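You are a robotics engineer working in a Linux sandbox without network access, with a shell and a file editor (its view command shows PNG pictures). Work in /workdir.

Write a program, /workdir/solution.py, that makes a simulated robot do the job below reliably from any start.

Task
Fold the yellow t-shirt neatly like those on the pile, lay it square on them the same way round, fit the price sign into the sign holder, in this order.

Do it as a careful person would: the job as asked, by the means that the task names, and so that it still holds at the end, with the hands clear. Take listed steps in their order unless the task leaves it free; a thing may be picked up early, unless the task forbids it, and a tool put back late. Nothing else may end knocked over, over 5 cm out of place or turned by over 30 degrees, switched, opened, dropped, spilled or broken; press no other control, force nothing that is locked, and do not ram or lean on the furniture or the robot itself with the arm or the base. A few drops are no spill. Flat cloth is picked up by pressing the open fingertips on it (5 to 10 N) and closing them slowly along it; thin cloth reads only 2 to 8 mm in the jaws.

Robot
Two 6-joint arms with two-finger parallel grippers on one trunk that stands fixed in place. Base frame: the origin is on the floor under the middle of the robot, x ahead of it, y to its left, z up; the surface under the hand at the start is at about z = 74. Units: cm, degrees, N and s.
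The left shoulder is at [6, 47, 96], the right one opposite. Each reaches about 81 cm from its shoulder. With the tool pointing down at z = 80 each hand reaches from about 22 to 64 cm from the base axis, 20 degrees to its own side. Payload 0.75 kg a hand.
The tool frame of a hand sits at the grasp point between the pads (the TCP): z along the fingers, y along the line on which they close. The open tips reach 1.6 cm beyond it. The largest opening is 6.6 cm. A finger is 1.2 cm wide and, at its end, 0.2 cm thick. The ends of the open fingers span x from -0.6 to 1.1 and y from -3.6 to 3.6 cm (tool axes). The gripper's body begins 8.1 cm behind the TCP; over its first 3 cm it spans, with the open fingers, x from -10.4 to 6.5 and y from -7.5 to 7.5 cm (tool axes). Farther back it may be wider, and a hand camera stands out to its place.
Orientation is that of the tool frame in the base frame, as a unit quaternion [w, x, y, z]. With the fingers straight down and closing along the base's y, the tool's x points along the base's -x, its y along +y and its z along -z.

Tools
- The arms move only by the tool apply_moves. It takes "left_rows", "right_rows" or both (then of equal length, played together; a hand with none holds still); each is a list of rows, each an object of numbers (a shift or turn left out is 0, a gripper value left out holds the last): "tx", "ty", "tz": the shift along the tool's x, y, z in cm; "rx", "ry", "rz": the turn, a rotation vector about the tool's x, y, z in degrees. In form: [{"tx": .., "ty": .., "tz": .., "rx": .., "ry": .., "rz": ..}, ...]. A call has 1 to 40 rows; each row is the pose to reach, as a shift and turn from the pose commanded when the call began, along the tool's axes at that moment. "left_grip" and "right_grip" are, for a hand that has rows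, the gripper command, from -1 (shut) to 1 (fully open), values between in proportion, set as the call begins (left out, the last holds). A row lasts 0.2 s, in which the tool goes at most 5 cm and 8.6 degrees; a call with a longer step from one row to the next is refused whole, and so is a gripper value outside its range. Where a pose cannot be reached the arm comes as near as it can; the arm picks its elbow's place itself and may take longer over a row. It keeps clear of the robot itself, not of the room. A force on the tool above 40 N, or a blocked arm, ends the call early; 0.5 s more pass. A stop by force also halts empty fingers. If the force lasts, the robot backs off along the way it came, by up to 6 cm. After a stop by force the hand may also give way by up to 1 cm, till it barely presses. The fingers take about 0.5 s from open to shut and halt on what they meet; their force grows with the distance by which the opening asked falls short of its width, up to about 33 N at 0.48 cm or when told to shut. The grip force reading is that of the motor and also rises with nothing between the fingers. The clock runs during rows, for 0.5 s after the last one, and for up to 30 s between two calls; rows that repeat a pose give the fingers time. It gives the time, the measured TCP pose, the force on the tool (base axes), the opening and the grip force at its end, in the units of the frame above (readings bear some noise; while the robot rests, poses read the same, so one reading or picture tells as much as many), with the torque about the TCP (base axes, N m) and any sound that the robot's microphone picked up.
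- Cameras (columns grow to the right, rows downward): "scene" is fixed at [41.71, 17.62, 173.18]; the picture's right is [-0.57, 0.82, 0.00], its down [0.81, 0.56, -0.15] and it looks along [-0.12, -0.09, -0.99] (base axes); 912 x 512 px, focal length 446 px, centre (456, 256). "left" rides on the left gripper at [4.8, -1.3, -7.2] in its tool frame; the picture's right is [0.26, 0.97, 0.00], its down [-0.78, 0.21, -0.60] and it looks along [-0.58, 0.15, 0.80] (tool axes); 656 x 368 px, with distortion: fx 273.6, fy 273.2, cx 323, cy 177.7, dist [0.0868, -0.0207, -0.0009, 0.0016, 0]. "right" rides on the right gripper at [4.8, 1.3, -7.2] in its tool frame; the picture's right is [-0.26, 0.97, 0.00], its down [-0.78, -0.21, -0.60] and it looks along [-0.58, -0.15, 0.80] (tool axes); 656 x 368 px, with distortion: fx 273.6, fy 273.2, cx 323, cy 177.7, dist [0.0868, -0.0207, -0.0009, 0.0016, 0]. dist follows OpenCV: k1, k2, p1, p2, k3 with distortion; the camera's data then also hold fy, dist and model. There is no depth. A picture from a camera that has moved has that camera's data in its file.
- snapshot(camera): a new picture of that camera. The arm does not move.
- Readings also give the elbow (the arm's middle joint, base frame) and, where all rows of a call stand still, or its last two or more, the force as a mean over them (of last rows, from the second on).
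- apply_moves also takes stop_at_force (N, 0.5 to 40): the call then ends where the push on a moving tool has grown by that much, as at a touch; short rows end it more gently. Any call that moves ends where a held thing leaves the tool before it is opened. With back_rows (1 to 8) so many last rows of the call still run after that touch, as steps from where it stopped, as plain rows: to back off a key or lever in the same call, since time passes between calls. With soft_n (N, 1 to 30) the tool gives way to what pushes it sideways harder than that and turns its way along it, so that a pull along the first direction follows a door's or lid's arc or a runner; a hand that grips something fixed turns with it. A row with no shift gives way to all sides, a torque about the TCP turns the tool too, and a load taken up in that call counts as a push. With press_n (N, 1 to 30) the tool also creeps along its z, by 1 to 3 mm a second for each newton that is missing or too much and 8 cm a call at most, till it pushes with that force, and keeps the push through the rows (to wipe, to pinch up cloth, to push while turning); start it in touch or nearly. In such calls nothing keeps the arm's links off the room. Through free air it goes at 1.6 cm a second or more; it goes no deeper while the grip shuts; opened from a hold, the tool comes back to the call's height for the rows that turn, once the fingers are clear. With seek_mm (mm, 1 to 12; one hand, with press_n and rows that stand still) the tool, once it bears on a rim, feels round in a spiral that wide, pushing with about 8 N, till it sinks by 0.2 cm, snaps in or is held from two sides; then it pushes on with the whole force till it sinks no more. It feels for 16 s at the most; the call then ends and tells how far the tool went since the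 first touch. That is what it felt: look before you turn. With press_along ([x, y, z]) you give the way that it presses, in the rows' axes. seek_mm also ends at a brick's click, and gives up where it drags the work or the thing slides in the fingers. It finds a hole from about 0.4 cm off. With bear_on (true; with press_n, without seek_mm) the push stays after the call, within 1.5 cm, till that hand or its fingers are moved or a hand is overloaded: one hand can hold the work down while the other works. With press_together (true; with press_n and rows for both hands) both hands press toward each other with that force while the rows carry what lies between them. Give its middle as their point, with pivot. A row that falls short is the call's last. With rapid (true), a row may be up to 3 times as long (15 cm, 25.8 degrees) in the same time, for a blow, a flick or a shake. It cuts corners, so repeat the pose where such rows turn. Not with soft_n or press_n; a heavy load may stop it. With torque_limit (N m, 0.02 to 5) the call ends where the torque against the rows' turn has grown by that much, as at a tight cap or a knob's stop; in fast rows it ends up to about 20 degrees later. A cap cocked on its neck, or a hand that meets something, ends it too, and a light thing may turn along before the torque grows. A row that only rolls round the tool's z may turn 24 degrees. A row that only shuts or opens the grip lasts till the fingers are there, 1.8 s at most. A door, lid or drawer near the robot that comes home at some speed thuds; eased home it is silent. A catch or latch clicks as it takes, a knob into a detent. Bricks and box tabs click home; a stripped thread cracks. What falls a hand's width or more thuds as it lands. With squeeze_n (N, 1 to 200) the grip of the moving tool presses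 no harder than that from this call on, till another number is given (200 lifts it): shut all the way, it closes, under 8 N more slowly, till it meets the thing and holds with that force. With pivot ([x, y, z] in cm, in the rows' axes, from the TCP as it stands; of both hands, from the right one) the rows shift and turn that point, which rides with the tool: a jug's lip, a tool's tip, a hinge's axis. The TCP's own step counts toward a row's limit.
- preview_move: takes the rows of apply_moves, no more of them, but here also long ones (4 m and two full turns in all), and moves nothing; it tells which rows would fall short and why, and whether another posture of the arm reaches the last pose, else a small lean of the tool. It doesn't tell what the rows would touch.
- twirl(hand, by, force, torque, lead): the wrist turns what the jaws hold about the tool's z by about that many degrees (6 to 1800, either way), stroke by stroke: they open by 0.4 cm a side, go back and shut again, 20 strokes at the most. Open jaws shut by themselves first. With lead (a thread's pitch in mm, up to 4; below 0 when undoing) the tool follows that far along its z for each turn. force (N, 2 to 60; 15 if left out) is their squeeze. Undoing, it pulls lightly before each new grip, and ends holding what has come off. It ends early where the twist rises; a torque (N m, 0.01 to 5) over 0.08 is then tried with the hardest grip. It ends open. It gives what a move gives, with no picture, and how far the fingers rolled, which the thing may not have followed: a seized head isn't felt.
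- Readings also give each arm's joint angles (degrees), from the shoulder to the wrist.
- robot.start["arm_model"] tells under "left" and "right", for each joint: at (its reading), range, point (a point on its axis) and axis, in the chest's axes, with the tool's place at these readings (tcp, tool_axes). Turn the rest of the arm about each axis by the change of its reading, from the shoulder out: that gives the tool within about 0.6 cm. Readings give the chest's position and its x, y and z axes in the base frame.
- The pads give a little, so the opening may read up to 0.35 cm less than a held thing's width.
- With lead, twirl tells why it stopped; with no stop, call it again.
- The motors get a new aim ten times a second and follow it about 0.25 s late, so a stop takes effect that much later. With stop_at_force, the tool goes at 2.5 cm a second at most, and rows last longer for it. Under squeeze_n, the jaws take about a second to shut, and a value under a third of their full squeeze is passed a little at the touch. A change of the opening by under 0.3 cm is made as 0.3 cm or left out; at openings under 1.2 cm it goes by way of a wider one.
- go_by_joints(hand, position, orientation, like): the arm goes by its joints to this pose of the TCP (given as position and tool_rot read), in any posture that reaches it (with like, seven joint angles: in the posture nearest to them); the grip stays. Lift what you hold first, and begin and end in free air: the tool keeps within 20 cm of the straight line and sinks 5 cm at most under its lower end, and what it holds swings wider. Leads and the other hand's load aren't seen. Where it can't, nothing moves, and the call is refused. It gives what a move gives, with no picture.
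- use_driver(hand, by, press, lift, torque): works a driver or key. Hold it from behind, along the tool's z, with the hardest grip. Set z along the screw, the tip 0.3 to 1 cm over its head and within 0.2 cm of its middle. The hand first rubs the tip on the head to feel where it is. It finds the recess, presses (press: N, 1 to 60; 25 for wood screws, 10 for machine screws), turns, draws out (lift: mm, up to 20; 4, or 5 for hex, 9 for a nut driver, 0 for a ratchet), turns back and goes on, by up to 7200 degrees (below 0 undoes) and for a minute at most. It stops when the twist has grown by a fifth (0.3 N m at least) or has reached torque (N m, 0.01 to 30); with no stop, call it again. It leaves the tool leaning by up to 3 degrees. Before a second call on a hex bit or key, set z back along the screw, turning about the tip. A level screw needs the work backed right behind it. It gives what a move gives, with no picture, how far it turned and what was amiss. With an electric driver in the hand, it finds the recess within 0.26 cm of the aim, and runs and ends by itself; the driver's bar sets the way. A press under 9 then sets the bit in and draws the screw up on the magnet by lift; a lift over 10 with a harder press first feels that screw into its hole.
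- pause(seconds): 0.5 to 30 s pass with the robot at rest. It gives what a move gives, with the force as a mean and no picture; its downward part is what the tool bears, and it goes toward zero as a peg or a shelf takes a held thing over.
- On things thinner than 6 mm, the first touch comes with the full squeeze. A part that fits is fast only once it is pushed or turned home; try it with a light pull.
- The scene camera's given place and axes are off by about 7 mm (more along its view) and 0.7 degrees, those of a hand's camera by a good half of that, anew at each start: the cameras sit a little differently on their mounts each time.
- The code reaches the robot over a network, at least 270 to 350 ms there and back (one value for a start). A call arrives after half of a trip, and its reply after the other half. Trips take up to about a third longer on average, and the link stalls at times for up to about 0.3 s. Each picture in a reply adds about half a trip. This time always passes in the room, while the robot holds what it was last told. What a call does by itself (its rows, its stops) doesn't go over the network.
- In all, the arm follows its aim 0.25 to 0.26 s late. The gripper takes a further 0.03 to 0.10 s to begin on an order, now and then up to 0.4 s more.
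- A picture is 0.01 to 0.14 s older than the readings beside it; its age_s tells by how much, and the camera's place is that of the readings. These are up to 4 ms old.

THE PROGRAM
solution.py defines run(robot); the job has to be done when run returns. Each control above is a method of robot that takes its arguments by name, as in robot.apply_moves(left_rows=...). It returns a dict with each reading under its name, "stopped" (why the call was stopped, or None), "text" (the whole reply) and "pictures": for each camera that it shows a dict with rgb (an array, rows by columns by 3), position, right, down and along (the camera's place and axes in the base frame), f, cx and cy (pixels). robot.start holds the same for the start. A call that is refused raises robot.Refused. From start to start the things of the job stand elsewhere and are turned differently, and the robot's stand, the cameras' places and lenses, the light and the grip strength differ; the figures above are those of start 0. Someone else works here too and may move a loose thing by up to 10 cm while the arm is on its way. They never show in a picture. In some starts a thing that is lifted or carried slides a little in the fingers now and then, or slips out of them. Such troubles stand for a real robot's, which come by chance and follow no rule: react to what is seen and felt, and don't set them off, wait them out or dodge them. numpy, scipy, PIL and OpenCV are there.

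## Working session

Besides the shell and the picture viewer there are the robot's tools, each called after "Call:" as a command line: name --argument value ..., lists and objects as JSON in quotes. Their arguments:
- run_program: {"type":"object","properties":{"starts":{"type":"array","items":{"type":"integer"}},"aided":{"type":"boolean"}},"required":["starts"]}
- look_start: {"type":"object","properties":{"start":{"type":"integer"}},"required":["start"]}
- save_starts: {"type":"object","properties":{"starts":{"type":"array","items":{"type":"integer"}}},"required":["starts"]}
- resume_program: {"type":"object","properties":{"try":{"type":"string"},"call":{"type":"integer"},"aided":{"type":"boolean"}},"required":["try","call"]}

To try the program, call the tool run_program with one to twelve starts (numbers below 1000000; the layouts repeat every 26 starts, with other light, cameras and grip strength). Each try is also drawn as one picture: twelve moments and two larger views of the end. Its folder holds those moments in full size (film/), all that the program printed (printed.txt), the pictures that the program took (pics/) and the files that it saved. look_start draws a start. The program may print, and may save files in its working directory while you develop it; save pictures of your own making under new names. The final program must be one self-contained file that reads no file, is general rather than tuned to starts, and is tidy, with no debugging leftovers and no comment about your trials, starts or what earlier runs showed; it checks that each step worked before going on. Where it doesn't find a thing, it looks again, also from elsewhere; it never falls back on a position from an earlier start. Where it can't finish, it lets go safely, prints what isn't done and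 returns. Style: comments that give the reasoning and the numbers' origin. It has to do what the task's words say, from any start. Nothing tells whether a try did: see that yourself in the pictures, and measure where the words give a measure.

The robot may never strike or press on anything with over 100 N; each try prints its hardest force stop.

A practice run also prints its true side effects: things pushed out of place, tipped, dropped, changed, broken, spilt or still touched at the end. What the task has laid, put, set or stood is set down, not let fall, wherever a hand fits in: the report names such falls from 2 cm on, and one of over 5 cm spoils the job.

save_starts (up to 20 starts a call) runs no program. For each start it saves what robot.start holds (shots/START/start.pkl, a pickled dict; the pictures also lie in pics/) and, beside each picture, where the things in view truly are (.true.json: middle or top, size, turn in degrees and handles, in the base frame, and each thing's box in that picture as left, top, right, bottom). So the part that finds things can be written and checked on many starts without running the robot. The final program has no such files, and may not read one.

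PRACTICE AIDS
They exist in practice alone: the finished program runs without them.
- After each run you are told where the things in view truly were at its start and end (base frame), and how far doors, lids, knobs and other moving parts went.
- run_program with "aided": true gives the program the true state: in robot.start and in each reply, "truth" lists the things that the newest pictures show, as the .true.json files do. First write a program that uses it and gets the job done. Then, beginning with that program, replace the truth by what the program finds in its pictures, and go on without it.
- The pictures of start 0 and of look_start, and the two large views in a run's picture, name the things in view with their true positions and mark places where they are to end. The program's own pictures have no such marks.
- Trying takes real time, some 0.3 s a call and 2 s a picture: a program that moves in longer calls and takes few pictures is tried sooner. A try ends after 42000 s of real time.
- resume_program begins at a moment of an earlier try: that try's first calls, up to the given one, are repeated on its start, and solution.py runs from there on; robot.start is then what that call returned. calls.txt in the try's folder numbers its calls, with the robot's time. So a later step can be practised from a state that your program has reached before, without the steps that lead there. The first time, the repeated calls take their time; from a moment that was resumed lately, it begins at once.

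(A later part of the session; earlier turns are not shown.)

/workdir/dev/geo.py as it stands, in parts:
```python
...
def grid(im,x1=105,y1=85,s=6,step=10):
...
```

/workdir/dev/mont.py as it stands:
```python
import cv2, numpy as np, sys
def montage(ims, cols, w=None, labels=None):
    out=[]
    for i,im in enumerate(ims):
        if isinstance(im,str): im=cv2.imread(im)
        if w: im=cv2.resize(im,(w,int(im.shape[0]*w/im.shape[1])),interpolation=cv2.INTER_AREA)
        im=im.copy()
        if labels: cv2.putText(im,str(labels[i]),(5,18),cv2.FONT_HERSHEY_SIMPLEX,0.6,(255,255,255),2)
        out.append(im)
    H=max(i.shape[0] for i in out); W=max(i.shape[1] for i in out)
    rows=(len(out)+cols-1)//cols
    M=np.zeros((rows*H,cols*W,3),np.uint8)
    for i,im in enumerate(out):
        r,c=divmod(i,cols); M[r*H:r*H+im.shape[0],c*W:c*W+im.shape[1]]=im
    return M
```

```bash
cd /workdir; cat > dev/lib1.py <<'E'
import numpy as np, cv2, time, pickle
from scipy.spatial.transform import Rotation as Rot
TABLE=74.0
SH={'left':np.array([6,47,96.]),'right':np.array([6,-47,96.])}
UP=np.array([0,0,1.])
def unit(v):
    v=np.asarray(v,float); return v/np.linalg.norm(v)
def hdir(deg): return np.array([np.cos(np.radians(deg)),np.sin(np.radians(deg)),0])
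def qrot(q): return Rot.from_quat([q[1],q[2],q[3],q[0]])
def frame(z,y):
    z=unit(z); y=np.asarray(y,float); y=unit(y-z*(y@z)); return Rot.from_matrix(np.stack([np.cross(y,z),y,z],1))
def aim(heading,tilt=0,roll=0):
    t=np.radians(tilt)
    return frame(hdir(heading)*np.sin(t)-UP*np.cos(t),hdir(heading+90))*Rot.from_euler('z',roll,degrees=True)
def bearing(h,p):
    d=np.asarray(p,float)[:2]-SH[h][:2]; return np.degrees(np.arctan2(d[1],d[0]))
def wrap(a): return (a+180)%360-180
def posture(h,p,R):
    """(reach margin cm, wrist bend deg, forearm roll deg)"""
    z=R.apply([0,0,1.]); d=np.asarray(p,float)-20*z-SH[h]; r=np.hypot(d[0],d[1]); D=np.linalg.norm(d)
    m=60.59-D
    if np.degrees(np.arctan2(d[2],r))<8.75: m=30-np.hypot(r-30.23,d[2]-4.65)
    Dc=min(D,60.58); el=np.arctan2(d[2],r)+np.arccos(np.clip((30.59**2+Dc**2-900)/(61.18*Dc),-1,1))
    e=np.array([d[0]/r,d[1]/r,0]); f=unit(d-30.59*(e*np.cos(el)+UP*np.sin(el))); s=np.cross(UP,e); dn=np.cross(s,f)
    return m,np.degrees(np.arccos(np.clip(f@z,-1,1))),np.degrees(np.arctan2(z@s,z@dn))
def lean(h,p,roll=0,margin=1.5,lo=0,hi=130):
    """least outward lean that reaches p"""
    b=bearing(h,p); best=None
    for t in np.arange(lo,hi+1,2.5):
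        m,q5,_=posture(h,p,aim(b,t))
        if q5>118: continue
        if m>=margin: return aim(b,t,roll)
        if best is None or m>best[0]: best=(m,t)
    return aim(b,best[1],roll)
def level(h,p,closing,margin=1.0):
    """both tips at one height, jaws closing along the given heading; least lean that reaches"""
    hd=closing-90
    if abs(wrap(hd-bearing(h,p)))>90: hd+=180
    best=None
    for t in np.arange(0,48,2.5):
        m=posture(h,p,aim(hd,t))[0]
        if m>=margin: return aim(hd,t),m
        if best is None or m>best[1]: best=(aim(hd,t),m)
    return best
class Bot:
    def __init__(s,robot):
        s.r=robot; s.last=robot.start; s.truth=robot.start.get('truth'); s.f=open('log.txt','w')
        s.cmd={h:s.pose(h) for h in SH}; s.n=0; s.t0=time.time(); s.pics=dict(robot.start.get('pictures',{}))
    def log(s,*a): print(*a,file=s.f,flush=True)
    def pose(s,h): return np.array(s.last[h+'_position'],float),qrot(s.last[h+'_tool_rot'])
    def took(s,res,tag='',hands=SH):
        s.last=L=res; s.n+=1
        if res.get('truth'): s.truth=res['truth']
        extra=[l for l in res['text'].split('\n') if not l.startswith(('clock','left_','right_','chest')) and 'joints allow' not in l]
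        s.log(f"[{s.n} {tag} t={L['clock']} w={time.time()-s.t0:.0f}]",res.get('stopped') or '',
          ' | '.join(f"{h[0]} {np.round(L[h+'_position'],1)} e{np.round(s.pose(h)[0]-s.cmd[h][0],1)} {np.degrees((s.pose(h)[1]*s.cmd[h][1].inv()).magnitude()):.1f} Fz{L[h+'_ft_force'][2]} o{L[h+'_opening']} g{L[h+'_grip_force']} q{np.round(L[h+'_joint angles'][4:]).astype(int)}" for h in hands),extra or '')
        return res
    def path(s,paths,grips={},tag='',**kw):
        n=max(len(p) for p in paths.values())
        paths={h:list(p)+[p[-1]]*(n-len(p)) for h,p in paths.items()}
        for h,p in paths.items():
            m=min(posture(h,*q)[0] for q in p)
            if m<0: s.log('   REACH',h,round(m,1))
        for i in range(0,n,40):
            a={}
            for h,p in paths.items():
                p0,R0=s.cmd[h]; rows=[]
                for q,R in p[i:i+40]:
                    t=R0.inv().apply(np.asarray(q,float)-p0); r=(R0.inv()*R).as_rotvec(degrees=True)
                    rows.append(dict(zip(('tx','ty','tz','rx','ry','rz'),map(float,np.round([*t,*r],3)))))
                a[h+'_rows']=rows
                if h in grips: a[h+'_grip']=float(grips[h])
            res=s.r.apply_moves(**a,**kw)
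            for h,p in paths.items(): s.cmd[h]=(np.array(p[i:i+40][-1][0],float),p[i:i+40][-1][1])
            s.took(res,tag,paths)
            for h in paths:
                if res['stopped'] or 'press_n' in kw or np.linalg.norm(s.pose(h)[0]-s.cmd[h][0])>3.5: s.cmd[h]=s.pose(h)
            if res['stopped']: break
        return res
    def line(s,h,way,step=4.8,turn=8.3,start=None):
        p0,R0=start or s.cmd[h]; out=[]
        for p,R in way:
            p=p0 if p is None else np.asarray(p,float); R=R0 if R is None else R
            rv=(R0.inv()*R).as_rotvec()
            n=max(1,int(np.ceil(max(np.linalg.norm(p-p0)/step,np.degrees(np.linalg.norm(rv))/turn))))
            out+=[(p0+(p-p0)*k/n,R0*Rot.from_rotvec(rv*k/n)) for k in range(1,n+1)]
            p0,R0=p,R
        return out
    def way(s,h,way,grip=None,step=4.8,hold=0,turn=8.3,**kw):
        l=s.line(h,way,step,turn); l+=[l[-1]]*hold
        return s.path({h:l},{} if grip is None else {h:grip},**kw)
    def go(s,h,p=None,R=None,grip=None,**kw): return s.way(h,[(p,R)],grip,**kw)
    def both(s,ways,grips={},step=4.8,turn=8.3,hold=0,**kw):
        cur=dict(s.cmd); out={h:[] for h in ways}
        for k in range(len(next(iter(ways.values())))):
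            n=max(len(s.line(h,[ways[h][k]],step,turn,cur[h])) for h in ways)
            for h in ways:
                p0,R0=cur[h]; p,R=ways[h][k]; p=p0 if p is None else np.asarray(p,float); R=R0 if R is None else R
                rv=(R0.inv()*R).as_rotvec(); out[h]+=[(p0+(p-p0)*j/n,R0*Rot.from_rotvec(rv*j/n)) for j in range(1,n+1)]; cur[h]=(p,R)
        return s.path({h:o+[o[-1]]*hold for h,o in out.items()},grips,**kw)
    def snap(s,c):
        res=s.r.snapshot(camera=c); s.n+=1
        if res.get('truth'): s.truth=res['truth']
        s.pics.update(res['pictures']); return res['pictures'][c]
    def thing(s,name): return [t for t in s.truth if t['name']==name]
    def shirt(s):
        t=s.thing('yellow t-shirt')
        if t: s.log('   SHIRT',t[0]['own_corners'],'neck',t[0]['neck'],'open',t[0]['lies_open'],'top',t[0]['top_z'])
        return t[0] if t else None
    def pinch(s,h,xy,R,width=4.5,z=TABLE,press=None,above=8):
        """tips to xy on the surface z, shut"""
        tip=np.array([xy[0],xy[1],z]); p=tip-1.6*R.apply([0,0,1.])+UP*0.5*np.hypot(*R.apply([0,0,1.])[:2])
        s.way(h,[(p+UP*above,R),(p+UP*2,R),(p-UP*0.5,R)],width/3.3-1,tag='down')
        s.go(h,None,None,-1,tag='shut',**({'press_n':press} if press else {}))
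        return s.last[h+'_opening']
E
cat > dev/e3.py <<'E'
def spread(b,var):
    t=b.shirt(); o=np.array(t['own_corners']); c=np.array(t['centre']); hx,hy=b.thing('sign holder')[0]['top'][:2]
    d=unit((o[2]-c)[:2]); p=o[2][:2]-d*1.5; a=np.degrees(np.arctan2(d[1],d[0]))
    R,m=level('left',p,a+90); b.log('pinch2',p,m)
    b.both({'right':[([28,-15,105],aim(55,30))],'left':[([*p,92],R)]})
    b.pinch('left',p,R)
    T=np.array([hx+1,min(hy+22,12.)])
    q=b.cmd['left'][0]
    RT=aim(-90,0)
    RT=lean('left',[*T,77]); RT=aim(-70,0)
    b.way('left',[(q+UP*3,R),([*T,79],RT),([*T,76.2],RT)],tag='drag')
    b.go('left',None,None,0,tag='open')
    b.way('left',[([*T,90],RT),([30,45,100],aim(0,10))],tag='away')
    b.snap('scene'); t=b.shirt(); o=np.array(t['own_corners']); c=np.array(t['centre'])
    d=unit((o[2]-c)[:2]); p=o[2][:2]-d*1.5
    R,m=level('right',p,bearing('right',p)+90); b.log('pinchR',p,m)
    d=unit((o[3]-c)[:2]); pl=o[3][:2]-d*0.5; a=np.degrees(np.arctan2(d[1],d[0]))
    RL,m=level('left',pl,a+90); b.log('pinchL',pl,m)
    b.both({'right':[([*p,90],R)],'left':[([*pl,92],RL)]})
    b.pinch('right',p,R); b.pinch('left',pl,RL)
    yc=min(hy+36,35); S=var['span']/2
    pr=np.array([44,yc-S,122]); pl=np.array([44,yc+S,122])
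    Rr=lambda t:aim(bearing('right',[38,yc-S]),t); Rl=lambda t:aim(-25,t)
    b.both({'right':[(b.cmd['right'][0]+UP*12,Rr(55)),(pr,Rr(88))],'left':[(b.cmd['left'][0]+UP*12,Rl(15)),(pl,Rl(60))]},tag='spread',hold=3)
    b.snap('scene'); b.shirt()
    rows=[[35,123],[27,114],[27,124],[38,117],[48,109],[49,121],[49,108],[48,94],[39,83],[32,77]]
    if var['fling']==1: rows=[[32,122],[24,122],[24,122],[37,120],[49,116],[49,104],[46,92],[40,82],[35,77],[32,77]]
    x0=hx-5-32
    P={'left':[],'right':[]}
    for k,(x,z) in enumerate(rows):
        x+=x0*min(1,max(0,(k-6)/3))
        P['right'].append((np.array([x,yc-S,z]),Rr(np.interp(z,[77,110],[48,88]))))
        P['left'].append((np.array([x,yc+S,z]),Rl(np.interp(z,[77,110,122],[-10,45,60]))))
    b.path(P,rapid=True,tag='fling')
    b.snap('scene'); b.shirt()
    b.both({h:[(None,None)] for h in SH},{h:0.3 for h in SH},tag='open')
    b.both({'right':[(b.cmd['right'][0]+[-2,-6,10],None),([28,-15,105],aim(55,30))],'left':[(b.cmd['left'][0]+[0,2,12],None),([20,65,110],aim(40,20))]},tag='away')
    b.snap('scene'); b.shirt()
def run(robot):
    b=Bot(robot)
    k={60.5:0,55.2:1,53.9:2,62.4:3,53.2:4,52.9:5}[b.thing('yellow t-shirt')[0]['centre'][0]]
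    spread(b,dict(span=[46,46,43,43,45,45][k],fling=k%2))
E
cat dev/lib1.py dev/e3.py > solution.py
```

```text
(no output)
```

Call:
run_program --starts '[19,8,2,22,15,11]' --aided true

```text
start 19: the program crashed; ended at 0 s after 0 calls; force stops 0; side effects: none; picture: runs/006_start19/film.png
truly, at the start (base frame, cm): yellow t-shirt middle [60.5, 17.1, 77.2], its own corners (two of the hem, then the upper outer ends) [[52.3, 16.2, 74.2], [59.3, 17.6, 74.2], [64.7, 6.5, 74.1], [55.3, 24.9, 74.1]], the middle of its top edge [68.1, 14.2, 74.5], 19% lying open; price sign middle [34.6, -15.6, 76.5], turned -66.0 degrees; sign holder top [38.5, -14.0, 74.6], turned -90.0 degrees; folded yellow t-shirt middle [57.4, -16.0, 77.1], turned -83.0 degrees; folded yellow t-shirt middle [57.5, -15.3, 75.0], turned -86.0 degrees
truly, at the end (base frame, cm): yellow t-shirt middle [60.5, 17.1, 77.2], its own corners (two of the hem, then the upper outer ends) [[52.3, 16.2, 74.2], [59.3, 17.6, 74.2], [64.7, 6.5, 74.1], [55.3, 24.9, 74.1]], the middle of its top edge [68.1, 14.2, 74.5], 19% lying open; price sign middle [34.6, -15.6, 76.5], turned -66.0 degrees; sign holder top [38.5, -14.0, 74.6], turned -90.0 degrees; folded yellow t-shirt middle [57.4, -16.0, 77.1], turned -83.0 degrees; folded yellow t-shirt middle [57.5, -15.3, 75.0], turned -86.0 degrees
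Traceback (most recent call last):
  File "solution.py", line 157, in run
    spread(b,dict(span=[46,46,43,43,45,45][k],fling=k%2))
    ~~~~~~^^^^^^^^^^^^^^^^^^^^^^^^^^^^^^^^^^^^^^^^^^^^^^^
  File "solution.py", line 119, in spread
    R,m=level('left',p,a+90); b.log('pinch2',p,m)
        ~~~~~^^^^^^^^^^^^^^^
  File "solution.py", line 41, in level
    m=posture(h,p,aim(hd,t))[0]
      ~~~~~~~^^^^^^^^^^^^^^^
  File "solution.py", line 20, in posture
    z=R.apply([0,0,1.]); d=np.asarray(p,float)-20*z-SH[h]; r=np.hypot(d[0],d[1]); D=np.linalg.norm(d)
                           ~~~~~~~~~~~~~~~~~~~^~~~~
ValueError: operands could not be broadcast together with shapes (2,) (3,)

start 8: the program crashed; ended at 0 s after 0 calls; force stops 0; side effects: none; picture: runs/006_start8/film.png
truly, at the start (base frame, cm): yellow t-shirt middle [55.2, 25.8, 77.2], its own corners (two of the hem, then the upper outer ends) [[47.1, 23.6, 74.2], [53.9, 26.0, 74.2], [60.9, 15.9, 74.1], [48.8, 32.6, 74.1]], the middle of its top edge [63.1, 24.0, 74.5], 19% lying open; price sign middle [31.2, -22.5, 76.5], turned -103.0 degrees; sign holder top [33.5, -14.0, 74.6], turned -90.0 degrees; folded yellow t-shirt middle [50.3, -16.3, 77.1], turned -74.0 degrees; folded yellow t-shirt middle [50.1, -15.5, 75.0], turned -77.0 degrees; cinnamon tin middle [65.0, 45.0, 76.3], turned -90.0 degrees
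truly, at the end (base frame, cm): yellow t-shirt middle [55.2, 25.8, 77.2], its own corners (two of the hem, then the upper outer ends) [[47.1, 23.6, 74.2], [53.9, 26.0, 74.2], [60.9, 15.9, 74.1], [48.8, 32.6, 74.1]], the middle of its top edge [63.1, 24.0, 74.5], 19% lying open; price sign middle [31.2, -22.5, 76.5], turned -103.0 degrees; sign holder top [33.5, -14.0, 74.6], turned -90.0 degrees; folded yellow t-shirt middle [50.3, -16.3, 77.1], turned -74.0 degrees; folded yellow t-shirt middle [50.1, -15.5, 75.0], turned -77.0 degrees; cinnamon tin middle [65.0, 45.0, 76.3], turned -90.0 degrees
Traceback (most recent call last):
  File "solution.py", line 157, in run
    spread(b,dict(span=[46,46,43,43,45,45][k],fling=k%2))
    ~~~~~~^^^^^^^^^^^^^^^^^^^^^^^^^^^^^^^^^^^^^^^^^^^^^^^
  File "solution.py", line 119, in spread
    R,m=level('left',p,a+90); b.log('pinch2',p,m)
        ~~~~~^^^^^^^^^^^^^^^
  File "solution.py", line 41, in level
    m=posture(h,p,aim(hd,t))[0]
      ~~~~~~~^^^^^^^^^^^^^^^
  File "solution.py", line 20, in posture
    z=R.apply([0,0,1.]); d=np.asarray(p,float)-20*z-SH[h]; r=np.hypot(d[0],d[1]); D=np.linalg.norm(d)
                           ~~~~~~~~~~~~~~~~~~~^~~~~
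ValueError: operands could not be broadcast together with shapes (2,) (3,)

start 2: the program crashed; ended at 0 s after 0 calls; force stops 0; side effects: none; picture: runs/006_start2/film.png
truly, at the start (base frame, cm): yellow t-shirt middle [53.9, 14.6, 77.2], its own corners (two of the hem, then the upper outer ends) [[45.9, 12.1, 74.2], [52.5, 14.8, 74.2], [60.0, 5.0, 74.1], [47.2, 21.2, 74.1]], the middle of its top edge [61.9, 13.2, 74.5], 19% lying open; price sign middle [37.7, -30.6, 76.5], turned -76.0 degrees; sign holder top [33.5, -19.0, 74.6], turned -90.0 degrees; folded yellow t-shirt middle [55.6, -19.7, 77.1], turned -88.0 degrees; folded yellow t-shirt middle [55.5, -19.4, 75.0], turned -91.0 degrees; lacquer tin middle [41.0, -46.0, 77.1], turned 0.0 degrees; lacquer tin middle [42.0, -56.0, 77.1], turned 0.0 degrees
truly, at the end (base frame, cm): yellow t-shirt middle [53.9, 14.6, 77.2], its own corners (two of the hem, then the upper outer ends) [[45.9, 12.1, 74.2], [52.5, 14.8, 74.2], [60.0, 5.0, 74.1], [47.2, 21.2, 74.1]], the middle of its top edge [61.9, 13.2, 74.5], 19% lying open; price sign middle [37.7, -30.6, 76.5], turned -76.0 degrees; sign holder top [33.5, -19.0, 74.6], turned -90.0 degrees; folded yellow t-shirt middle [55.6, -19.7, 77.1], turned -88.0 degrees; folded yellow t-shirt middle [55.5, -19.4, 75.0], turned -91.0 degrees; lacquer tin middle [41.0, -46.0, 77.1], turned 0.0 degrees; lacquer tin middle [42.0, -56.0, 77.1], turned 0.0 degrees
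Traceback (most recent call last):
  File "solution.py", line 157, in run
    spread(b,dict(span=[46,46,43,43,45,45][k],fling=k%2))
    ~~~~~~^^^^^^^^^^^^^^^^^^^^^^^^^^^^^^^^^^^^^^^^^^^^^^^
  File "solution.py", line 119, in spread
    R,m=level('left',p,a+90); b.log('pinch2',p,m)
        ~~~~~^^^^^^^^^^^^^^^
  File "solution.py", line 41, in level
    m=posture(h,p,aim(hd,t))[0]
      ~~~~~~~^^^^^^^^^^^^^^^
  File "solution.py", line 20, in posture
    z=R.apply([0,0,1.]); d=np.asarray(p,float)-20*z-SH[h]; r=np.hypot(d[0],d[1]); D=np.linalg.norm(d)
                           ~~~~~~~~~~~~~~~~~~~^~~~~
ValueError: operands could not be broadcast together with shapes (2,) (3,)

start 22: the program crashed; ended at 0 s after 0 calls; force stops 0; side effects: none; picture: runs/006_start22/film.png
truly, at the start (base frame, cm): yellow t-shirt middle [62.4, 34.2, 77.2], its own corners (two of the hem, then the upper outer ends) [[54.2, 35.8, 74.2], [61.3, 35.0, 74.2], [63.1, 22.8, 74.1], [59.7, 43.2, 74.1]], the middle of its top edge [68.7, 29.1, 74.5], 19% lying open; price sign middle [34.7, -16.5, 76.5], turned -102.0 degrees; sign holder top [38.5, -4.0, 74.6], turned -90.0 degrees; lacquer tin middle [46.0, -31.0, 77.1], turned 0.0 degrees; folded yellow t-shirt middle [60.7, -5.4, 77.1], turned -97.0 degrees; folded yellow t-shirt middle [60.5, -5.7, 75.0], turned -100.0 degrees; lacquer tin middle [47.0, -41.0, 77.1], turned 0.0 degrees; cinnamon tin middle [70.0, 55.0, 76.3], turned -90.0 degrees; striped napkin middle [50.9, 66.3, 76.5], its own corners [[43.0, 67.8, 74.1], [47.0, 60.0, 74.2], [46.5, 57.3, 74.1], [61.0, 70.6, 75.0]], 19% lying open; chocolate pack middle [70.0, 60.5, 76.5], turned 0.0 degrees
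truly, at the end (base frame, cm): yellow t-shirt middle [62.4, 34.2, 77.2], its own corners (two of the hem, then the upper outer ends) [[54.2, 35.8, 74.2], [61.3, 35.0, 74.2], [63.1, 22.8, 74.1], [59.7, 43.2, 74.1]], the middle of its top edge [68.7, 29.1, 74.5], 19% lying open; price sign middle [34.7, -16.5, 76.5], turned -102.0 degrees; sign holder top [38.5, -4.0, 74.6], turned -90.0 degrees; lacquer tin middle [46.0, -31.0, 77.1], turned 0.0 degrees; folded yellow t-shirt middle [60.7, -5.4, 77.1], turned -97.0 degrees; folded yellow t-shirt middle [60.5, -5.7, 75.0], turned -100.0 degrees; lacquer tin middle [47.0, -41.0, 77.1], turned 0.0 degrees; cinnamon tin middle [70.0, 55.0, 76.3], turned -90.0 degrees; striped napkin middle [50.9, 66.3, 76.5], its own corners [[43.0, 67.8, 74.1], [47.0, 60.0, 74.2], [46.5, 57.3, 74.1], [61.0, 70.6, 75.0]], 19% lying open; chocolate pack middle [70.0, 60.5, 76.5], turned 0.0 degrees
Traceback (most recent call last):
  File "solution.py", line 157, in run
    spread(b,dict(span=[46,46,43,43,45,45][k],fling=k%2))
    ~~~~~~^^^^^^^^^^^^^^^^^^^^^^^^^^^^^^^^^^^^^^^^^^^^^^^
  File "solution.py", line 119, in spread
    R,m=level('left',p,a+90); b.log('pinch2',p,m)
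        ~~~~~^^^^^^^^^^^^^^^
  File "solution.py", line 41, in level
    m=posture(h,p,aim(hd,t))[0]
      ~~~~~~~^^^^^^^^^^^^^^^
  File "solution.py", line 20, in posture
    z=R.apply([0,0,1.]); d=np.asarray(p,float)-20*z-SH[h]; r=np.hypot(d[0],d[1]); D=np.linalg.norm(d)
                           ~~~~~~~~~~~~~~~~~~~^~~~~
ValueError: operands could not be broadcast together with shapes (2,) (3,)

start 15: the program crashed; ended at 0 s after 0 calls; force stops 0; side effects: none; picture: runs/006_start15/film.png
truly, at the start (base frame, cm): yellow t-shirt middle [53.2, 30.0, 77.2], its own corners (two of the hem, then the upper outer ends) [[45.1, 32.1, 74.2], [52.2, 30.9, 74.2], [53.3, 18.6, 74.1], [51.0, 39.1, 74.1]], the middle of its top edge [59.2, 24.6, 74.5], 19% lying open; price sign middle [52.0, -11.2, 76.5], turned -58.0 degrees; sign holder top [38.5, 1.0, 74.6], turned -90.0 degrees; lacquer tin middle [46.0, -26.0, 77.1], turned 0.0 degrees; lacquer tin middle [47.0, -36.0, 77.1], turned 0.0 degrees
truly, at the end (base frame, cm): yellow t-shirt middle [53.2, 30.0, 77.2], its own corners (two of the hem, then the upper outer ends) [[45.1, 32.1, 74.2], [52.2, 30.9, 74.2], [53.3, 18.6, 74.1], [51.0, 39.1, 74.1]], the middle of its top edge [59.2, 24.6, 74.5], 19% lying open; price sign middle [52.0, -11.2, 76.5], turned -58.0 degrees; sign holder top [38.5, 1.0, 74.6], turned -90.0 degrees; lacquer tin middle [46.0, -26.0, 77.1], turned 0.0 degrees; lacquer tin middle [47.0, -36.0, 77.1], turned 0.0 degrees
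Traceback (most recent call last):
  File "solution.py", line 157, in run
    spread(b,dict(span=[46,46,43,43,45,45][k],fling=k%2))
    ~~~~~~^^^^^^^^^^^^^^^^^^^^^^^^^^^^^^^^^^^^^^^^^^^^^^^
  File "solution.py", line 119, in spread
    R,m=level('left',p,a+90); b.log('pinch2',p,m)
        ~~~~~^^^^^^^^^^^^^^^
  File "solution.py", line 41, in level
    m=posture(h,p,aim(hd,t))[0]
      ~~~~~~~^^^^^^^^^^^^^^^
  File "solution.py", line 20, in posture
    z=R.apply([0,0,1.]); d=np.asarray(p,float)-20*z-SH[h]; r=np.hypot(d[0],d[1]); D=np.linalg.norm(d)
                           ~~~~~~~~~~~~~~~~~~~^~~~~
ValueError: operands could not be broadcast together with shapes (2,) (3,)

start 11: the program crashed; ended at 0 s after 0 calls; force stops 0; side effects: none; picture: runs/006_start11/film.png
truly, at the start (base frame, cm): yellow t-shirt middle [52.9, 33.4, 77.2], its own corners (two of the hem, then the upper outer ends) [[45.1, 30.4, 74.2], [51.6, 33.5, 74.2], [59.6, 24.1, 74.1], [45.8, 39.5, 74.1]], the middle of its top edge [61.0, 32.4, 74.5], 19% lying open; price sign middle [38.1, -16.8, 76.5], turned -93.0 degrees; sign holder top [38.5, -4.0, 74.6], turned -90.0 degrees; folded yellow t-shirt middle [57.9, -4.0, 77.1], turned -88.0 degrees; folded yellow t-shirt middle [57.7, -3.7, 75.0], turned -91.0 degrees; lacquer tin middle [46.0, -31.0, 77.1], turned 0.0 degrees; lacquer tin middle [47.0, -41.0, 77.1], turned 0.0 degrees
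truly, at the end (base frame, cm): yellow t-shirt middle [52.9, 33.4, 77.2], its own corners (two of the hem, then the upper outer ends) [[45.1, 30.4, 74.2], [51.6, 33.5, 74.2], [59.6, 24.1, 74.1], [45.8, 39.5, 74.1]], the middle of its top edge [61.0, 32.4, 74.5], 19% lying open; price sign middle [38.1, -16.8, 76.5], turned -93.0 degrees; sign holder top [38.5, -4.0, 74.6], turned -90.0 degrees; folded yellow t-shirt middle [57.9, -4.0, 77.1], turned -88.0 degrees; folded yellow t-shirt middle [57.7, -3.7, 75.0], turned -91.0 degrees; lacquer tin middle [46.0, -31.0, 77.1], turned 0.0 degrees; lacquer tin middle [47.0, -41.0, 77.1], turned 0.0 degrees
Traceback (most recent call last):
  File "solution.py", line 157, in run
    spread(b,dict(span=[46,46,43,43,45,45][k],fling=k%2))
    ~~~~~~^^^^^^^^^^^^^^^^^^^^^^^^^^^^^^^^^^^^^^^^^^^^^^^
  File "solution.py", line 119, in spread
    R,m=level('left',p,a+90); b.log('pinch2',p,m)
        ~~~~~^^^^^^^^^^^^^^^
  File "solution.py", line 41, in level
    m=posture(h,p,aim(hd,t))[0]
      ~~~~~~~^^^^^^^^^^^^^^^
  File "solution.py", line 20, in posture
    z=R.apply([0,0,1.]); d=np.asarray(p,float)-20*z-SH[h]; r=np.hypot(d[0],d[1]); D=np.linalg.norm(d)
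                           ~~~~~~~~~~~~~~~~~~~^~~~~
ValueError: operands could not be broadcast together with shapes (2,) (3,)
```

```bash
cd /workdir; ls runs | tail -6; ls runs/*6_start19; cat runs/*6_start19/log.txt | cut -c1-260
```

```text
006_start11
006_start15
006_start19
006_start2
006_start22
006_start8
film
film.png
log.txt
pics
printed.txt
solution.py
   SHIRT [[52.3, 16.2, 74.2], [59.3, 17.6, 74.2], [64.7, 6.5, 74.1], [55.3, 24.9, 74.1]] neck [68.1, 14.2, 74.5] open 0.19 top 84.4
```

```bash
cd /workdir; cat > dev/mock.py <<'E'
"""kinematic dry run of solution.py: catches code errors and over-long rows"""
import sys,os,json,pickle,runpy,copy,numpy as np
from scipy.spatial.transform import Rotation as Rot
class Refused(Exception): pass
class Mock:
    Refused=Refused
    def __init__(s,n):
        s.start=pickle.load(open(f'/workdir/shots/{n}/start.pkl','rb')); T={}
        for c in ('scene','left','right'):
            for t in json.load(open(f'/workdir/shots/{n}/pics/000_{c}.true.json'))['things']: T[(t['name'],str(t.get('centre')))]=t
        s.start['truth']=list(T.values()); s.st={k:v for k,v in s.start.items() if k not in('pictures','arm_model')}; s.st['text']=''
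    def apply_moves(s,**k):
        st=s.st=dict(s.st); f=3 if k.get('rapid') else 1; L=set()
        for h in('left','right'):
            if h+'_rows' not in k: continue
            rows=k[h+'_rows']; assert 1<=len(rows)<=40; L.add(len(rows))
            q=st[h+'_tool_rot']; R=Rot.from_quat([*q[1:],q[0]]); t0=np.zeros(3); r0=Rot.identity()
            for r in rows:
                t=np.array([r.get(a,0) for a in('tx','ty','tz')]); rr=Rot.from_rotvec([r.get(a,0) for a in('rx','ry','rz')],degrees=True)
                assert np.linalg.norm(t-t0)<=5*f+1e-3,('step',h,t-t0); assert np.degrees((r0.inv()*rr).magnitude())<=8.6*f+1e-3,('turn',h,np.degrees((r0.inv()*rr).magnitude()))
                t0,r0=t,rr
            st[h+'_position']=np.round(np.array(st[h+'_position'])+R.apply(t0),2).tolist(); q=(R*r0).as_quat(); st[h+'_tool_rot']=[q[3],*q[:3]]
            if h+'_grip' in k: assert -1<=k[h+'_grip']<=1; st[h+'_opening']=round(max(.3,(k[h+'_grip']+1)*3.3),2)
        assert len(L)==1; st['clock']=round(st['clock']+L.pop()*.2+.9,1)
        return dict(st,pictures={})
    def snapshot(s,camera): return dict(s.st,pictures={camera:s.start['pictures'][camera]})
    def pause(s,seconds): return dict(s.st,pictures={})
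if __name__=='__main__':
    os.makedirs('/tmp/mock',exist_ok=True); os.chdir('/tmp/mock')
    for n in sys.argv[1:]:
        m=Mock(int(n)); runpy.run_path('/workdir/solution.py')['run'](m)
        print(n,'ok',m.st['clock'],[l.strip() for l in open('log.txt') if 'REACH' in l] if os.path.exists('log.txt') else '')
E
sed -i 's/    hd=closing-90$/    hd=closing-90; p=[p[0],p[1],p[2] if len(p)>2 else TABLE+1.4]/' dev/lib1.py
cat dev/lib1.py dev/e3.py > solution.py; python3 dev/mock.py 19 8 2 22 15 11
```

```text
19 ok 33.3 ['REACH left -0.0', 'REACH left -0.0', 'REACH right -5.1', 'REACH right -5.9', 'REACH right -5.9', 'REACH right -5.0']
8 ok 32.7 ['REACH right -9.1', 'REACH right -9.7', 'REACH right -9.7', 'REACH right -8.6']
2 ok 32.5 ['REACH right -0.4', 'REACH right -1.6', 'REACH right -1.6']
22 ok 34.3 ['REACH right -16.4', 'REACH right -16.7', 'REACH right -16.7', 'REACH right -16.2']
15 ok 33.5 ['REACH right -7.2', 'REACH right -7.9', 'REACH right -7.9', 'REACH right -7.3']
11 ok 32.7 ['REACH right -14.6', 'REACH right -15.0', 'REACH right -15.0', 'REACH right -13.7']
```

Call:
run_program --starts '[19,8,2,22,11]' --aided true

```text
start 19: the program crashed; ended at 29 s after 15 calls; force stops 0; side effects: fair tee is still touched; picture: runs/007_start19/film.png
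truly, at the start (base frame, cm): yellow t-shirt middle [60.5, 17.1, 77.2], its own corners (two of the hem, then the upper outer ends) [[52.3, 16.2, 74.2], [59.3, 17.6, 74.2], [64.7, 6.5, 74.1], [55.3, 24.9, 74.1]], the middle of its top edge [68.1, 14.2, 74.5], 19% lying open; price sign middle [34.6, -15.6, 76.5], turned -66.0 degrees; sign holder top [38.5, -14.0, 74.6], turned -90.0 degrees; folded yellow t-shirt middle [57.4, -16.0, 77.1], turned -83.0 degrees; folded yellow t-shirt middle [57.5, -15.3, 75.0], turned -86.0 degrees
truly, at the end (base frame, cm): yellow t-shirt middle [46.4, 16.7, 79.6], its own corners (two of the hem, then the upper outer ends) [[39.8, 19.1, 74.2], [42.6, 14.0, 74.9], [39.5, 8.4, 82.5], [53.7, 25.6, 83.7]], the middle of its top edge [55.2, 11.4, 74.2], 23% lying open; price sign middle [34.6, -15.6, 76.5], turned -66.0 degrees; sign holder top [38.5, -14.0, 74.6], turned -90.0 degrees; cinnamon tin middle [70.0, 45.0, 76.3], turned -90.0 degrees; folded yellow t-shirt middle [57.5, -15.3, 75.0], turned -86.0 degrees; chocolate pack middle [70.0, 50.5, 76.5], turned 0.0 degrees; folded yellow t-shirt middle [57.4, -16.0, 77.1], turned -83.0 degrees; striped napkin middle [50.9, 56.3, 76.5], its own corners [[43.1, 57.8, 74.1], [47.0, 50.0, 74.2], [46.5, 47.2, 74.1], [61.1, 60.6, 75.0]], 19% lying open; chocolate cup middle [70.0, 57.5, 76.6], turned -90.0 degrees; chocolate cup middle [70.0, 66.0, 76.6], turned -90.0 degrees
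Traceback (most recent call last):
  File "solution.py", line 157, in run
    spread(b,dict(span=[46,46,43,43,45,45][k],fling=k%2))
    ~~~~~~^^^^^^^^^^^^^^^^^^^^^^^^^^^^^^^^^^^^^^^^^^^^^^^
  File "solution.py", line 149, in spread
    b.path(P,rapid=True,tag='fling')
    ~~~~~~^^^^^^^^^^^^^^^^^^^^^^^^^^
  File "solution.py", line 73, in path
    res=s.r.apply_moves(**a,**kw)
Refused: row 1 steps farther than a row can; nothing moved

start 8: the program crashed; ended at 36 s after 15 calls; force stops 0; side effects: fair tee is still touched; picture: runs/007_start8/film.png
truly, at the start (base frame, cm): yellow t-shirt middle [55.2, 25.8, 77.2], its own corners (two of the hem, then the upper outer ends) [[47.1, 23.6, 74.2], [53.9, 26.0, 74.2], [60.9, 15.9, 74.1], [48.8, 32.6, 74.1]], the middle of its top edge [63.1, 24.0, 74.5], 19% lying open; price sign middle [31.2, -22.5, 76.5], turned -103.0 degrees; sign holder top [33.5, -14.0, 74.6], turned -90.0 degrees; folded yellow t-shirt middle [50.3, -16.3, 77.1], turned -74.0 degrees; folded yellow t-shirt middle [50.1, -15.5, 75.0], turned -77.0 degrees; cinnamon tin middle [65.0, 45.0, 76.3], turned -90.0 degrees
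truly, at the end (base frame, cm): yellow t-shirt middle [44.3, 22.1, 108.5], its own corners (two of the hem, then the upper outer ends) [[40.3, 19.2, 96.7], [42.3, 16.4, 104.8], [39.6, 3.8, 107.0], [45.6, 41.2, 112.4]], the middle of its top edge [45.3, 26.2, 101.0], 18% lying open; price sign middle [31.2, -22.5, 76.5], turned -103.0 degrees; sign holder top [33.5, -14.0, 74.6], turned -90.0 degrees; folded yellow t-shirt middle [50.3, -16.3, 77.1], turned -74.0 degrees; striped napkin middle [45.9, 56.3, 76.5], its own corners [[38.1, 57.8, 74.1], [42.0, 50.0, 74.2], [41.5, 47.2, 74.1], [56.1, 60.6, 75.0]], 19% lying open; folded yellow t-shirt middle [50.1, -15.5, 75.0], turned -77.0 degrees; cinnamon tin middle [65.0, 45.0, 76.3], turned -90.0 degrees; chocolate pack middle [65.0, 50.5, 76.5], turned 0.0 degrees; chocolate cup middle [65.0, 57.5, 76.6], turned -90.0 degrees
Traceback (most recent call last):
  File "solution.py", line 157, in run
    spread(b,dict(span=[46,46,43,43,45,45][k],fling=k%2))
    ~~~~~~^^^^^^^^^^^^^^^^^^^^^^^^^^^^^^^^^^^^^^^^^^^^^^^
  File "solution.py", line 149, in spread
    b.path(P,rapid=True,tag='fling')
    ~~~~~~^^^^^^^^^^^^^^^^^^^^^^^^^^
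  File "solution.py", line 73, in path
    res=s.r.apply_moves(**a,**kw)
Refused: row 1 steps farther than a row can; nothing moved

start 2: the program crashed; ended at 34 s after 15 calls; force stops 0; side effects: fair tee is still touched; picture: runs/007_start2/film.png
truly, at the start (base frame, cm): yellow t-shirt middle [53.9, 14.6, 77.2], its own corners (two of the hem, then the upper outer ends) [[45.9, 12.1, 74.2], [52.5, 14.8, 74.2], [60.0, 5.0, 74.1], [47.2, 21.2, 74.1]], the middle of its top edge [61.9, 13.2, 74.5], 19% lying open; price sign middle [37.7, -30.6, 76.5], turned -76.0 degrees; sign holder top [33.5, -19.0, 74.6], turned -90.0 degrees; folded yellow t-shirt middle [55.6, -19.7, 77.1], turned -88.0 degrees; folded yellow t-shirt middle [55.5, -19.4, 75.0], turned -91.0 degrees; lacquer tin middle [41.0, -46.0, 77.1], turned 0.0 degrees; lacquer tin middle [42.0, -56.0, 77.1], turned 0.0 degrees
truly, at the end (base frame, cm): yellow t-shirt middle [44.1, 2.8, 88.0], its own corners (two of the hem, then the upper outer ends) [[38.5, 12.7, 74.2], [40.2, -2.7, 82.8], [41.8, -0.1, 106.4], [49.8, 2.5, 74.1]], the middle of its top edge [38.4, 1.4, 88.4], 14% lying open; price sign middle [37.7, -30.6, 76.5], turned -76.0 degrees; sign holder top [33.5, -19.0, 74.6], turned -90.0 degrees; striped napkin middle [45.9, 51.3, 76.5], its own corners [[38.1, 52.8, 74.1], [42.0, 45.0, 74.2], [41.5, 42.2, 74.1], [56.1, 55.6, 75.0]], 19% lying open; folded yellow t-shirt middle [55.6, -19.7, 77.1], turned -88.0 degrees; cinnamon tin middle [65.0, 40.0, 76.3], turned -90.0 degrees; folded yellow t-shirt middle [55.5, -19.4, 75.0], turned -91.0 degrees; chocolate pack middle [65.0, 45.5, 76.5], turned 0.0 degrees; chocolate cup middle [65.0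, 52.5, 76.6], turned -90.0 degrees
Traceback (most recent call last):
  File "solution.py", line 157, in run
    spread(b,dict(span=[46,46,43,43,45,45][k],fling=k%2))
    ~~~~~~^^^^^^^^^^^^^^^^^^^^^^^^^^^^^^^^^^^^^^^^^^^^^^^
  File "solution.py", line 149, in spread
    b.path(P,rapid=True,tag='fling')
    ~~~~~~^^^^^^^^^^^^^^^^^^^^^^^^^^
  File "solution.py", line 73, in path
    res=s.r.apply_moves(**a,**kw)
Refused: row 1 steps farther than a row can; nothing moved

start 22: the program ran to its end; ended at 45 s after 19 calls; force stops 0; side effects: none; picture: runs/007_start22/film.png
truly, at the start (base frame, cm): yellow t-shirt middle [62.4, 34.2, 77.2], its own corners (two of the hem, then the upper outer ends) [[54.2, 35.8, 74.2], [61.3, 35.0, 74.2], [63.1, 22.8, 74.1], [59.7, 43.2, 74.1]], the middle of its top edge [68.7, 29.1, 74.5], 19% lying open; price sign middle [34.7, -16.5, 76.5], turned -102.0 degrees; sign holder top [38.5, -4.0, 74.6], turned -90.0 degrees; lacquer tin middle [46.0, -31.0, 77.1], turned 0.0 degrees; folded yellow t-shirt middle [60.7, -5.4, 77.1], turned -97.0 degrees; folded yellow t-shirt middle [60.5, -5.7, 75.0], turned -100.0 degrees; lacquer tin middle [47.0, -41.0, 77.1], turned 0.0 degrees; cinnamon tin middle [70.0, 55.0, 76.3], turned -90.0 degrees; striped napkin middle [50.9, 66.3, 76.5], its own corners [[43.0, 67.8, 74.1], [47.0, 60.0, 74.2], [46.5, 57.3, 74.1], [61.0, 70.6, 75.0]], 19% lying open; chocolate pack middle [70.0, 60.5, 76.5], turned 0.0 degrees
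truly, at the end (base frame, cm): yellow t-shirt middle [45.5, 33.4, 75.7], its own corners (two of the hem, then the upper outer ends) [[47.5, 42.1, 74.1], [45.9, 18.1, 74.2], [45.2, 11.6, 74.8], [51.0, 56.6, 75.1]], the middle of its top edge [53.5, 34.5, 74.9], 36% lying open; price sign middle [34.7, -16.5, 76.5], turned -102.0 degrees; sign holder top [38.5, -4.0, 74.6], turned -90.0 degrees

start 11: the program ran to its end; ended at 50 s after 19 calls; force stops 0; side effects: none; picture: runs/007_start11/film.png
truly, at the start (base frame, cm): yellow t-shirt middle [52.9, 33.4, 77.2], its own corners (two of the hem, then the upper outer ends) [[45.1, 30.4, 74.2], [51.6, 33.5, 74.2], [59.6, 24.1, 74.1], [45.8, 39.5, 74.1]], the middle of its top edge [61.0, 32.4, 74.5], 19% lying open; price sign middle [38.1, -16.8, 76.5], turned -93.0 degrees; sign holder top [38.5, -4.0, 74.6], turned -90.0 degrees; folded yellow t-shirt middle [57.9, -4.0, 77.1], turned -88.0 degrees; folded yellow t-shirt middle [57.7, -3.7, 75.0], turned -91.0 degrees; lacquer tin middle [46.0, -31.0, 77.1], turned 0.0 degrees; lacquer tin middle [47.0, -41.0, 77.1], turned 0.0 degrees
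truly, at the end (base frame, cm): yellow t-shirt middle [37.5, 41.6, 75.3], its own corners (two of the hem, then the upper outer ends) [[29.5, 39.9, 69.4], [34.3, 31.7, 74.2], [37.6, 21.8, 74.8], [32.4, 61.9, 74.3]], the middle of its top edge [39.3, 41.7, 74.2], 38% lying open; price sign middle [38.1, -16.8, 76.5], turned -93.0 degrees; sign holder top [38.5, -4.0, 74.6], turned -90.0 degrees; lacquer tin middle [46.0, -31.0, 77.1], turned 0.0 degrees; folded yellow t-shirt middle [57.9, -4.0, 77.1], turned -88.0 degrees; lacquer tin middle [47.0, -41.0, 77.1], turned 0.0 degrees; folded yellow t-shirt middle [57.7, -3.7, 75.0], turned -91.0 degrees
```

```bash
cd /workdir; cat runs/007_start19/log.txt | cut -c1-230
cat > dev/tops.py <<'E'
"""tops.py out.jpg runprefix [last n]: rectified scene pictures of runs"""
import sys,glob,json,re; sys.path.insert(0,'/workdir/dev')
from mont import *; from geo import *
def load(f):
    p=json.load(open(f[:-4]+'.json')); p['rgb']=cv2.imread(f)[...,::-1].copy(); return p
if __name__=='__main__':
    sel=eval(sys.argv[3]) if len(sys.argv)>3 else None; s=float(sys.argv[4]) if len(sys.argv)>4 else 5
    rows=[]; 
    for r in sorted(glob.glob(f'/workdir/runs/{sys.argv[2]}*')):
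        fs=sorted(glob.glob(r+'/pics/*_scene.png'))
        if sel is not None: fs=[fs[i] for i in sel if -len(fs)<=i<len(fs)]
        rows.append([(grid(top(load(f),74,20,92,-22,68,s),92,68,s)[...,::-1],r.split('_')[-1][5:]+':'+f[-13:-10]) for f in fs])
    n=max(len(r) for r in rows)
    if len(rows)==1 or n==1: L=sum(rows,[]); n=min(4,len(L))
    else: L=sum([r+[(np.zeros((4,4,3),np.uint8),'')]*(n-len(r)) for r in rows],[])
    cv2.imwrite(sys.argv[1],montage([a for a,_ in L],n,None,[b for _,b in L]))
E
python3 dev/tops.py view/a.jpg 007 "[1,2,3,4]" 4.5
```

```text
   SHIRT [[52.3, 16.2, 74.2], [59.3, 17.6, 74.2], [64.7, 6.5, 74.1], [55.3, 24.9, 74.1]] neck [68.1, 14.2, 74.5] open 0.19 top 84.4
pinch2 [64.14745345  7.89452225] -0.6234797624988495
[1  t=2.7 w=2]  r [ 28.1 -14.7 104.6] e[ 0.1  0.3 -0.4] 1.0 Fz0.8 o6.61 g0.2 q[-1 52  1] | l [63.9  8.  91.8] e[-0.3  0.1 -0.2] 1.0 Fz-0.2 o6.61 g0.1 q[ 38  55 -55] 
   REACH left -0.0
[2 down t=4.6 w=9]  l [63.7  8.6 76.4] e[-0.  -0.4  1.4] 0.9 Fz8.6 o4.52 g0.0 q[ 52  41 -76] 
   REACH left -0.0
[3 shut t=6.6 w=38]  l [63.8  8.5 76.3] e[ 0.1 -0.5  1.4] 1.2 Fz6.7 o0.38 g16.3 q[ 52  40 -76] 
[4 drag t=9.1 w=67]  l [39.6  8.  76.8] e[0.1 0.  0.6] 0.7 Fz1.0 o0.38 g15.9 q[  0  58 -21] 
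[5 open t=10.4 w=77]  l [39.6  8.  76.7] e[0.1 0.1 0.5] 0.5 Fz0.8 o3.25 g0.2 q[  0  58 -21] 
[6 away t=13.7 w=88]  l [ 30.2  44.6 100. ] e[ 0.2 -0.4 -0. ] 0.6 Fz1.2 o3.28 g0.1 q[ 0 69  6] 
   SHIRT [[42.6, 20.2, 74.2], [44.5, 15.0, 74.1], [39.2, 8.0, 75.2], [54.2, 25.9, 74.1]] neck [57.2, 7.6, 74.2] open 0.31 top 82.1
pinchR [40.299662    9.02016836] 1.384145911310295
pinchL [53.92549282 25.48209354] 7.085965105188489
[8  t=16.5 w=90]  r [40.2  8.8 90.2] e[-0.1 -0.2  0.2] 0.3 Fz-2.0 o6.61 g0.0 q[ 0 67  0] | l [53.8 25.7 92.1] e[-0.1  0.2  0.1] 0.6 Fz-1.0 o3.28 g0.1 q[ 0 81 80] 
[9 down t=18.4 w=95]  r [40.1  8.9 76.6] e[0.2 0.4 1.5] 0.8 Fz6.0 o4.49 g0.1 q[ 0 48  0] 
[10 shut t=20.2 w=110]  r [40.2  8.9 76.3] e[0.3 0.4 1.1] 1.1 Fz9.1 o0.7 g13.0 q[ 0 47  0] 
[11 down t=22.0 w=125]  l [54.2 25.2 76.1] e[ 0.3 -0.3  1. ] 0.8 Fz5.5 o4.44 g0.0 q[ 0 60 80] 
[12 shut t=24.4 w=151]  l [54.2 25.  76.1] e[ 0.3 -0.4  1. ] 1.1 Fz9.0 o0.78 g15.2 q[ 1 59 80] 
[13 spread t=27.5 w=188]  r [40.1  8.2 84.4] e[ -3.9   9.2 -37.6] 36.7 Fz-4.7 o0.67 g12.2 q[-41   5  43] | l [53.7 25.3 85.5] e[  9.7 -19.7 -36.5] 46.9 Fz-1.5 o0.72 g13.9 q[ 1 51 -1] ["right hand out of reach, approached as far as
   SHIRT [[39.8, 19.1, 74.2], [42.6, 14.0, 74.9], [39.5, 8.4, 82.5], [53.7, 25.6, 83.7]] neck [55.2, 11.4, 74.2] open 0.23 top 85.4
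```

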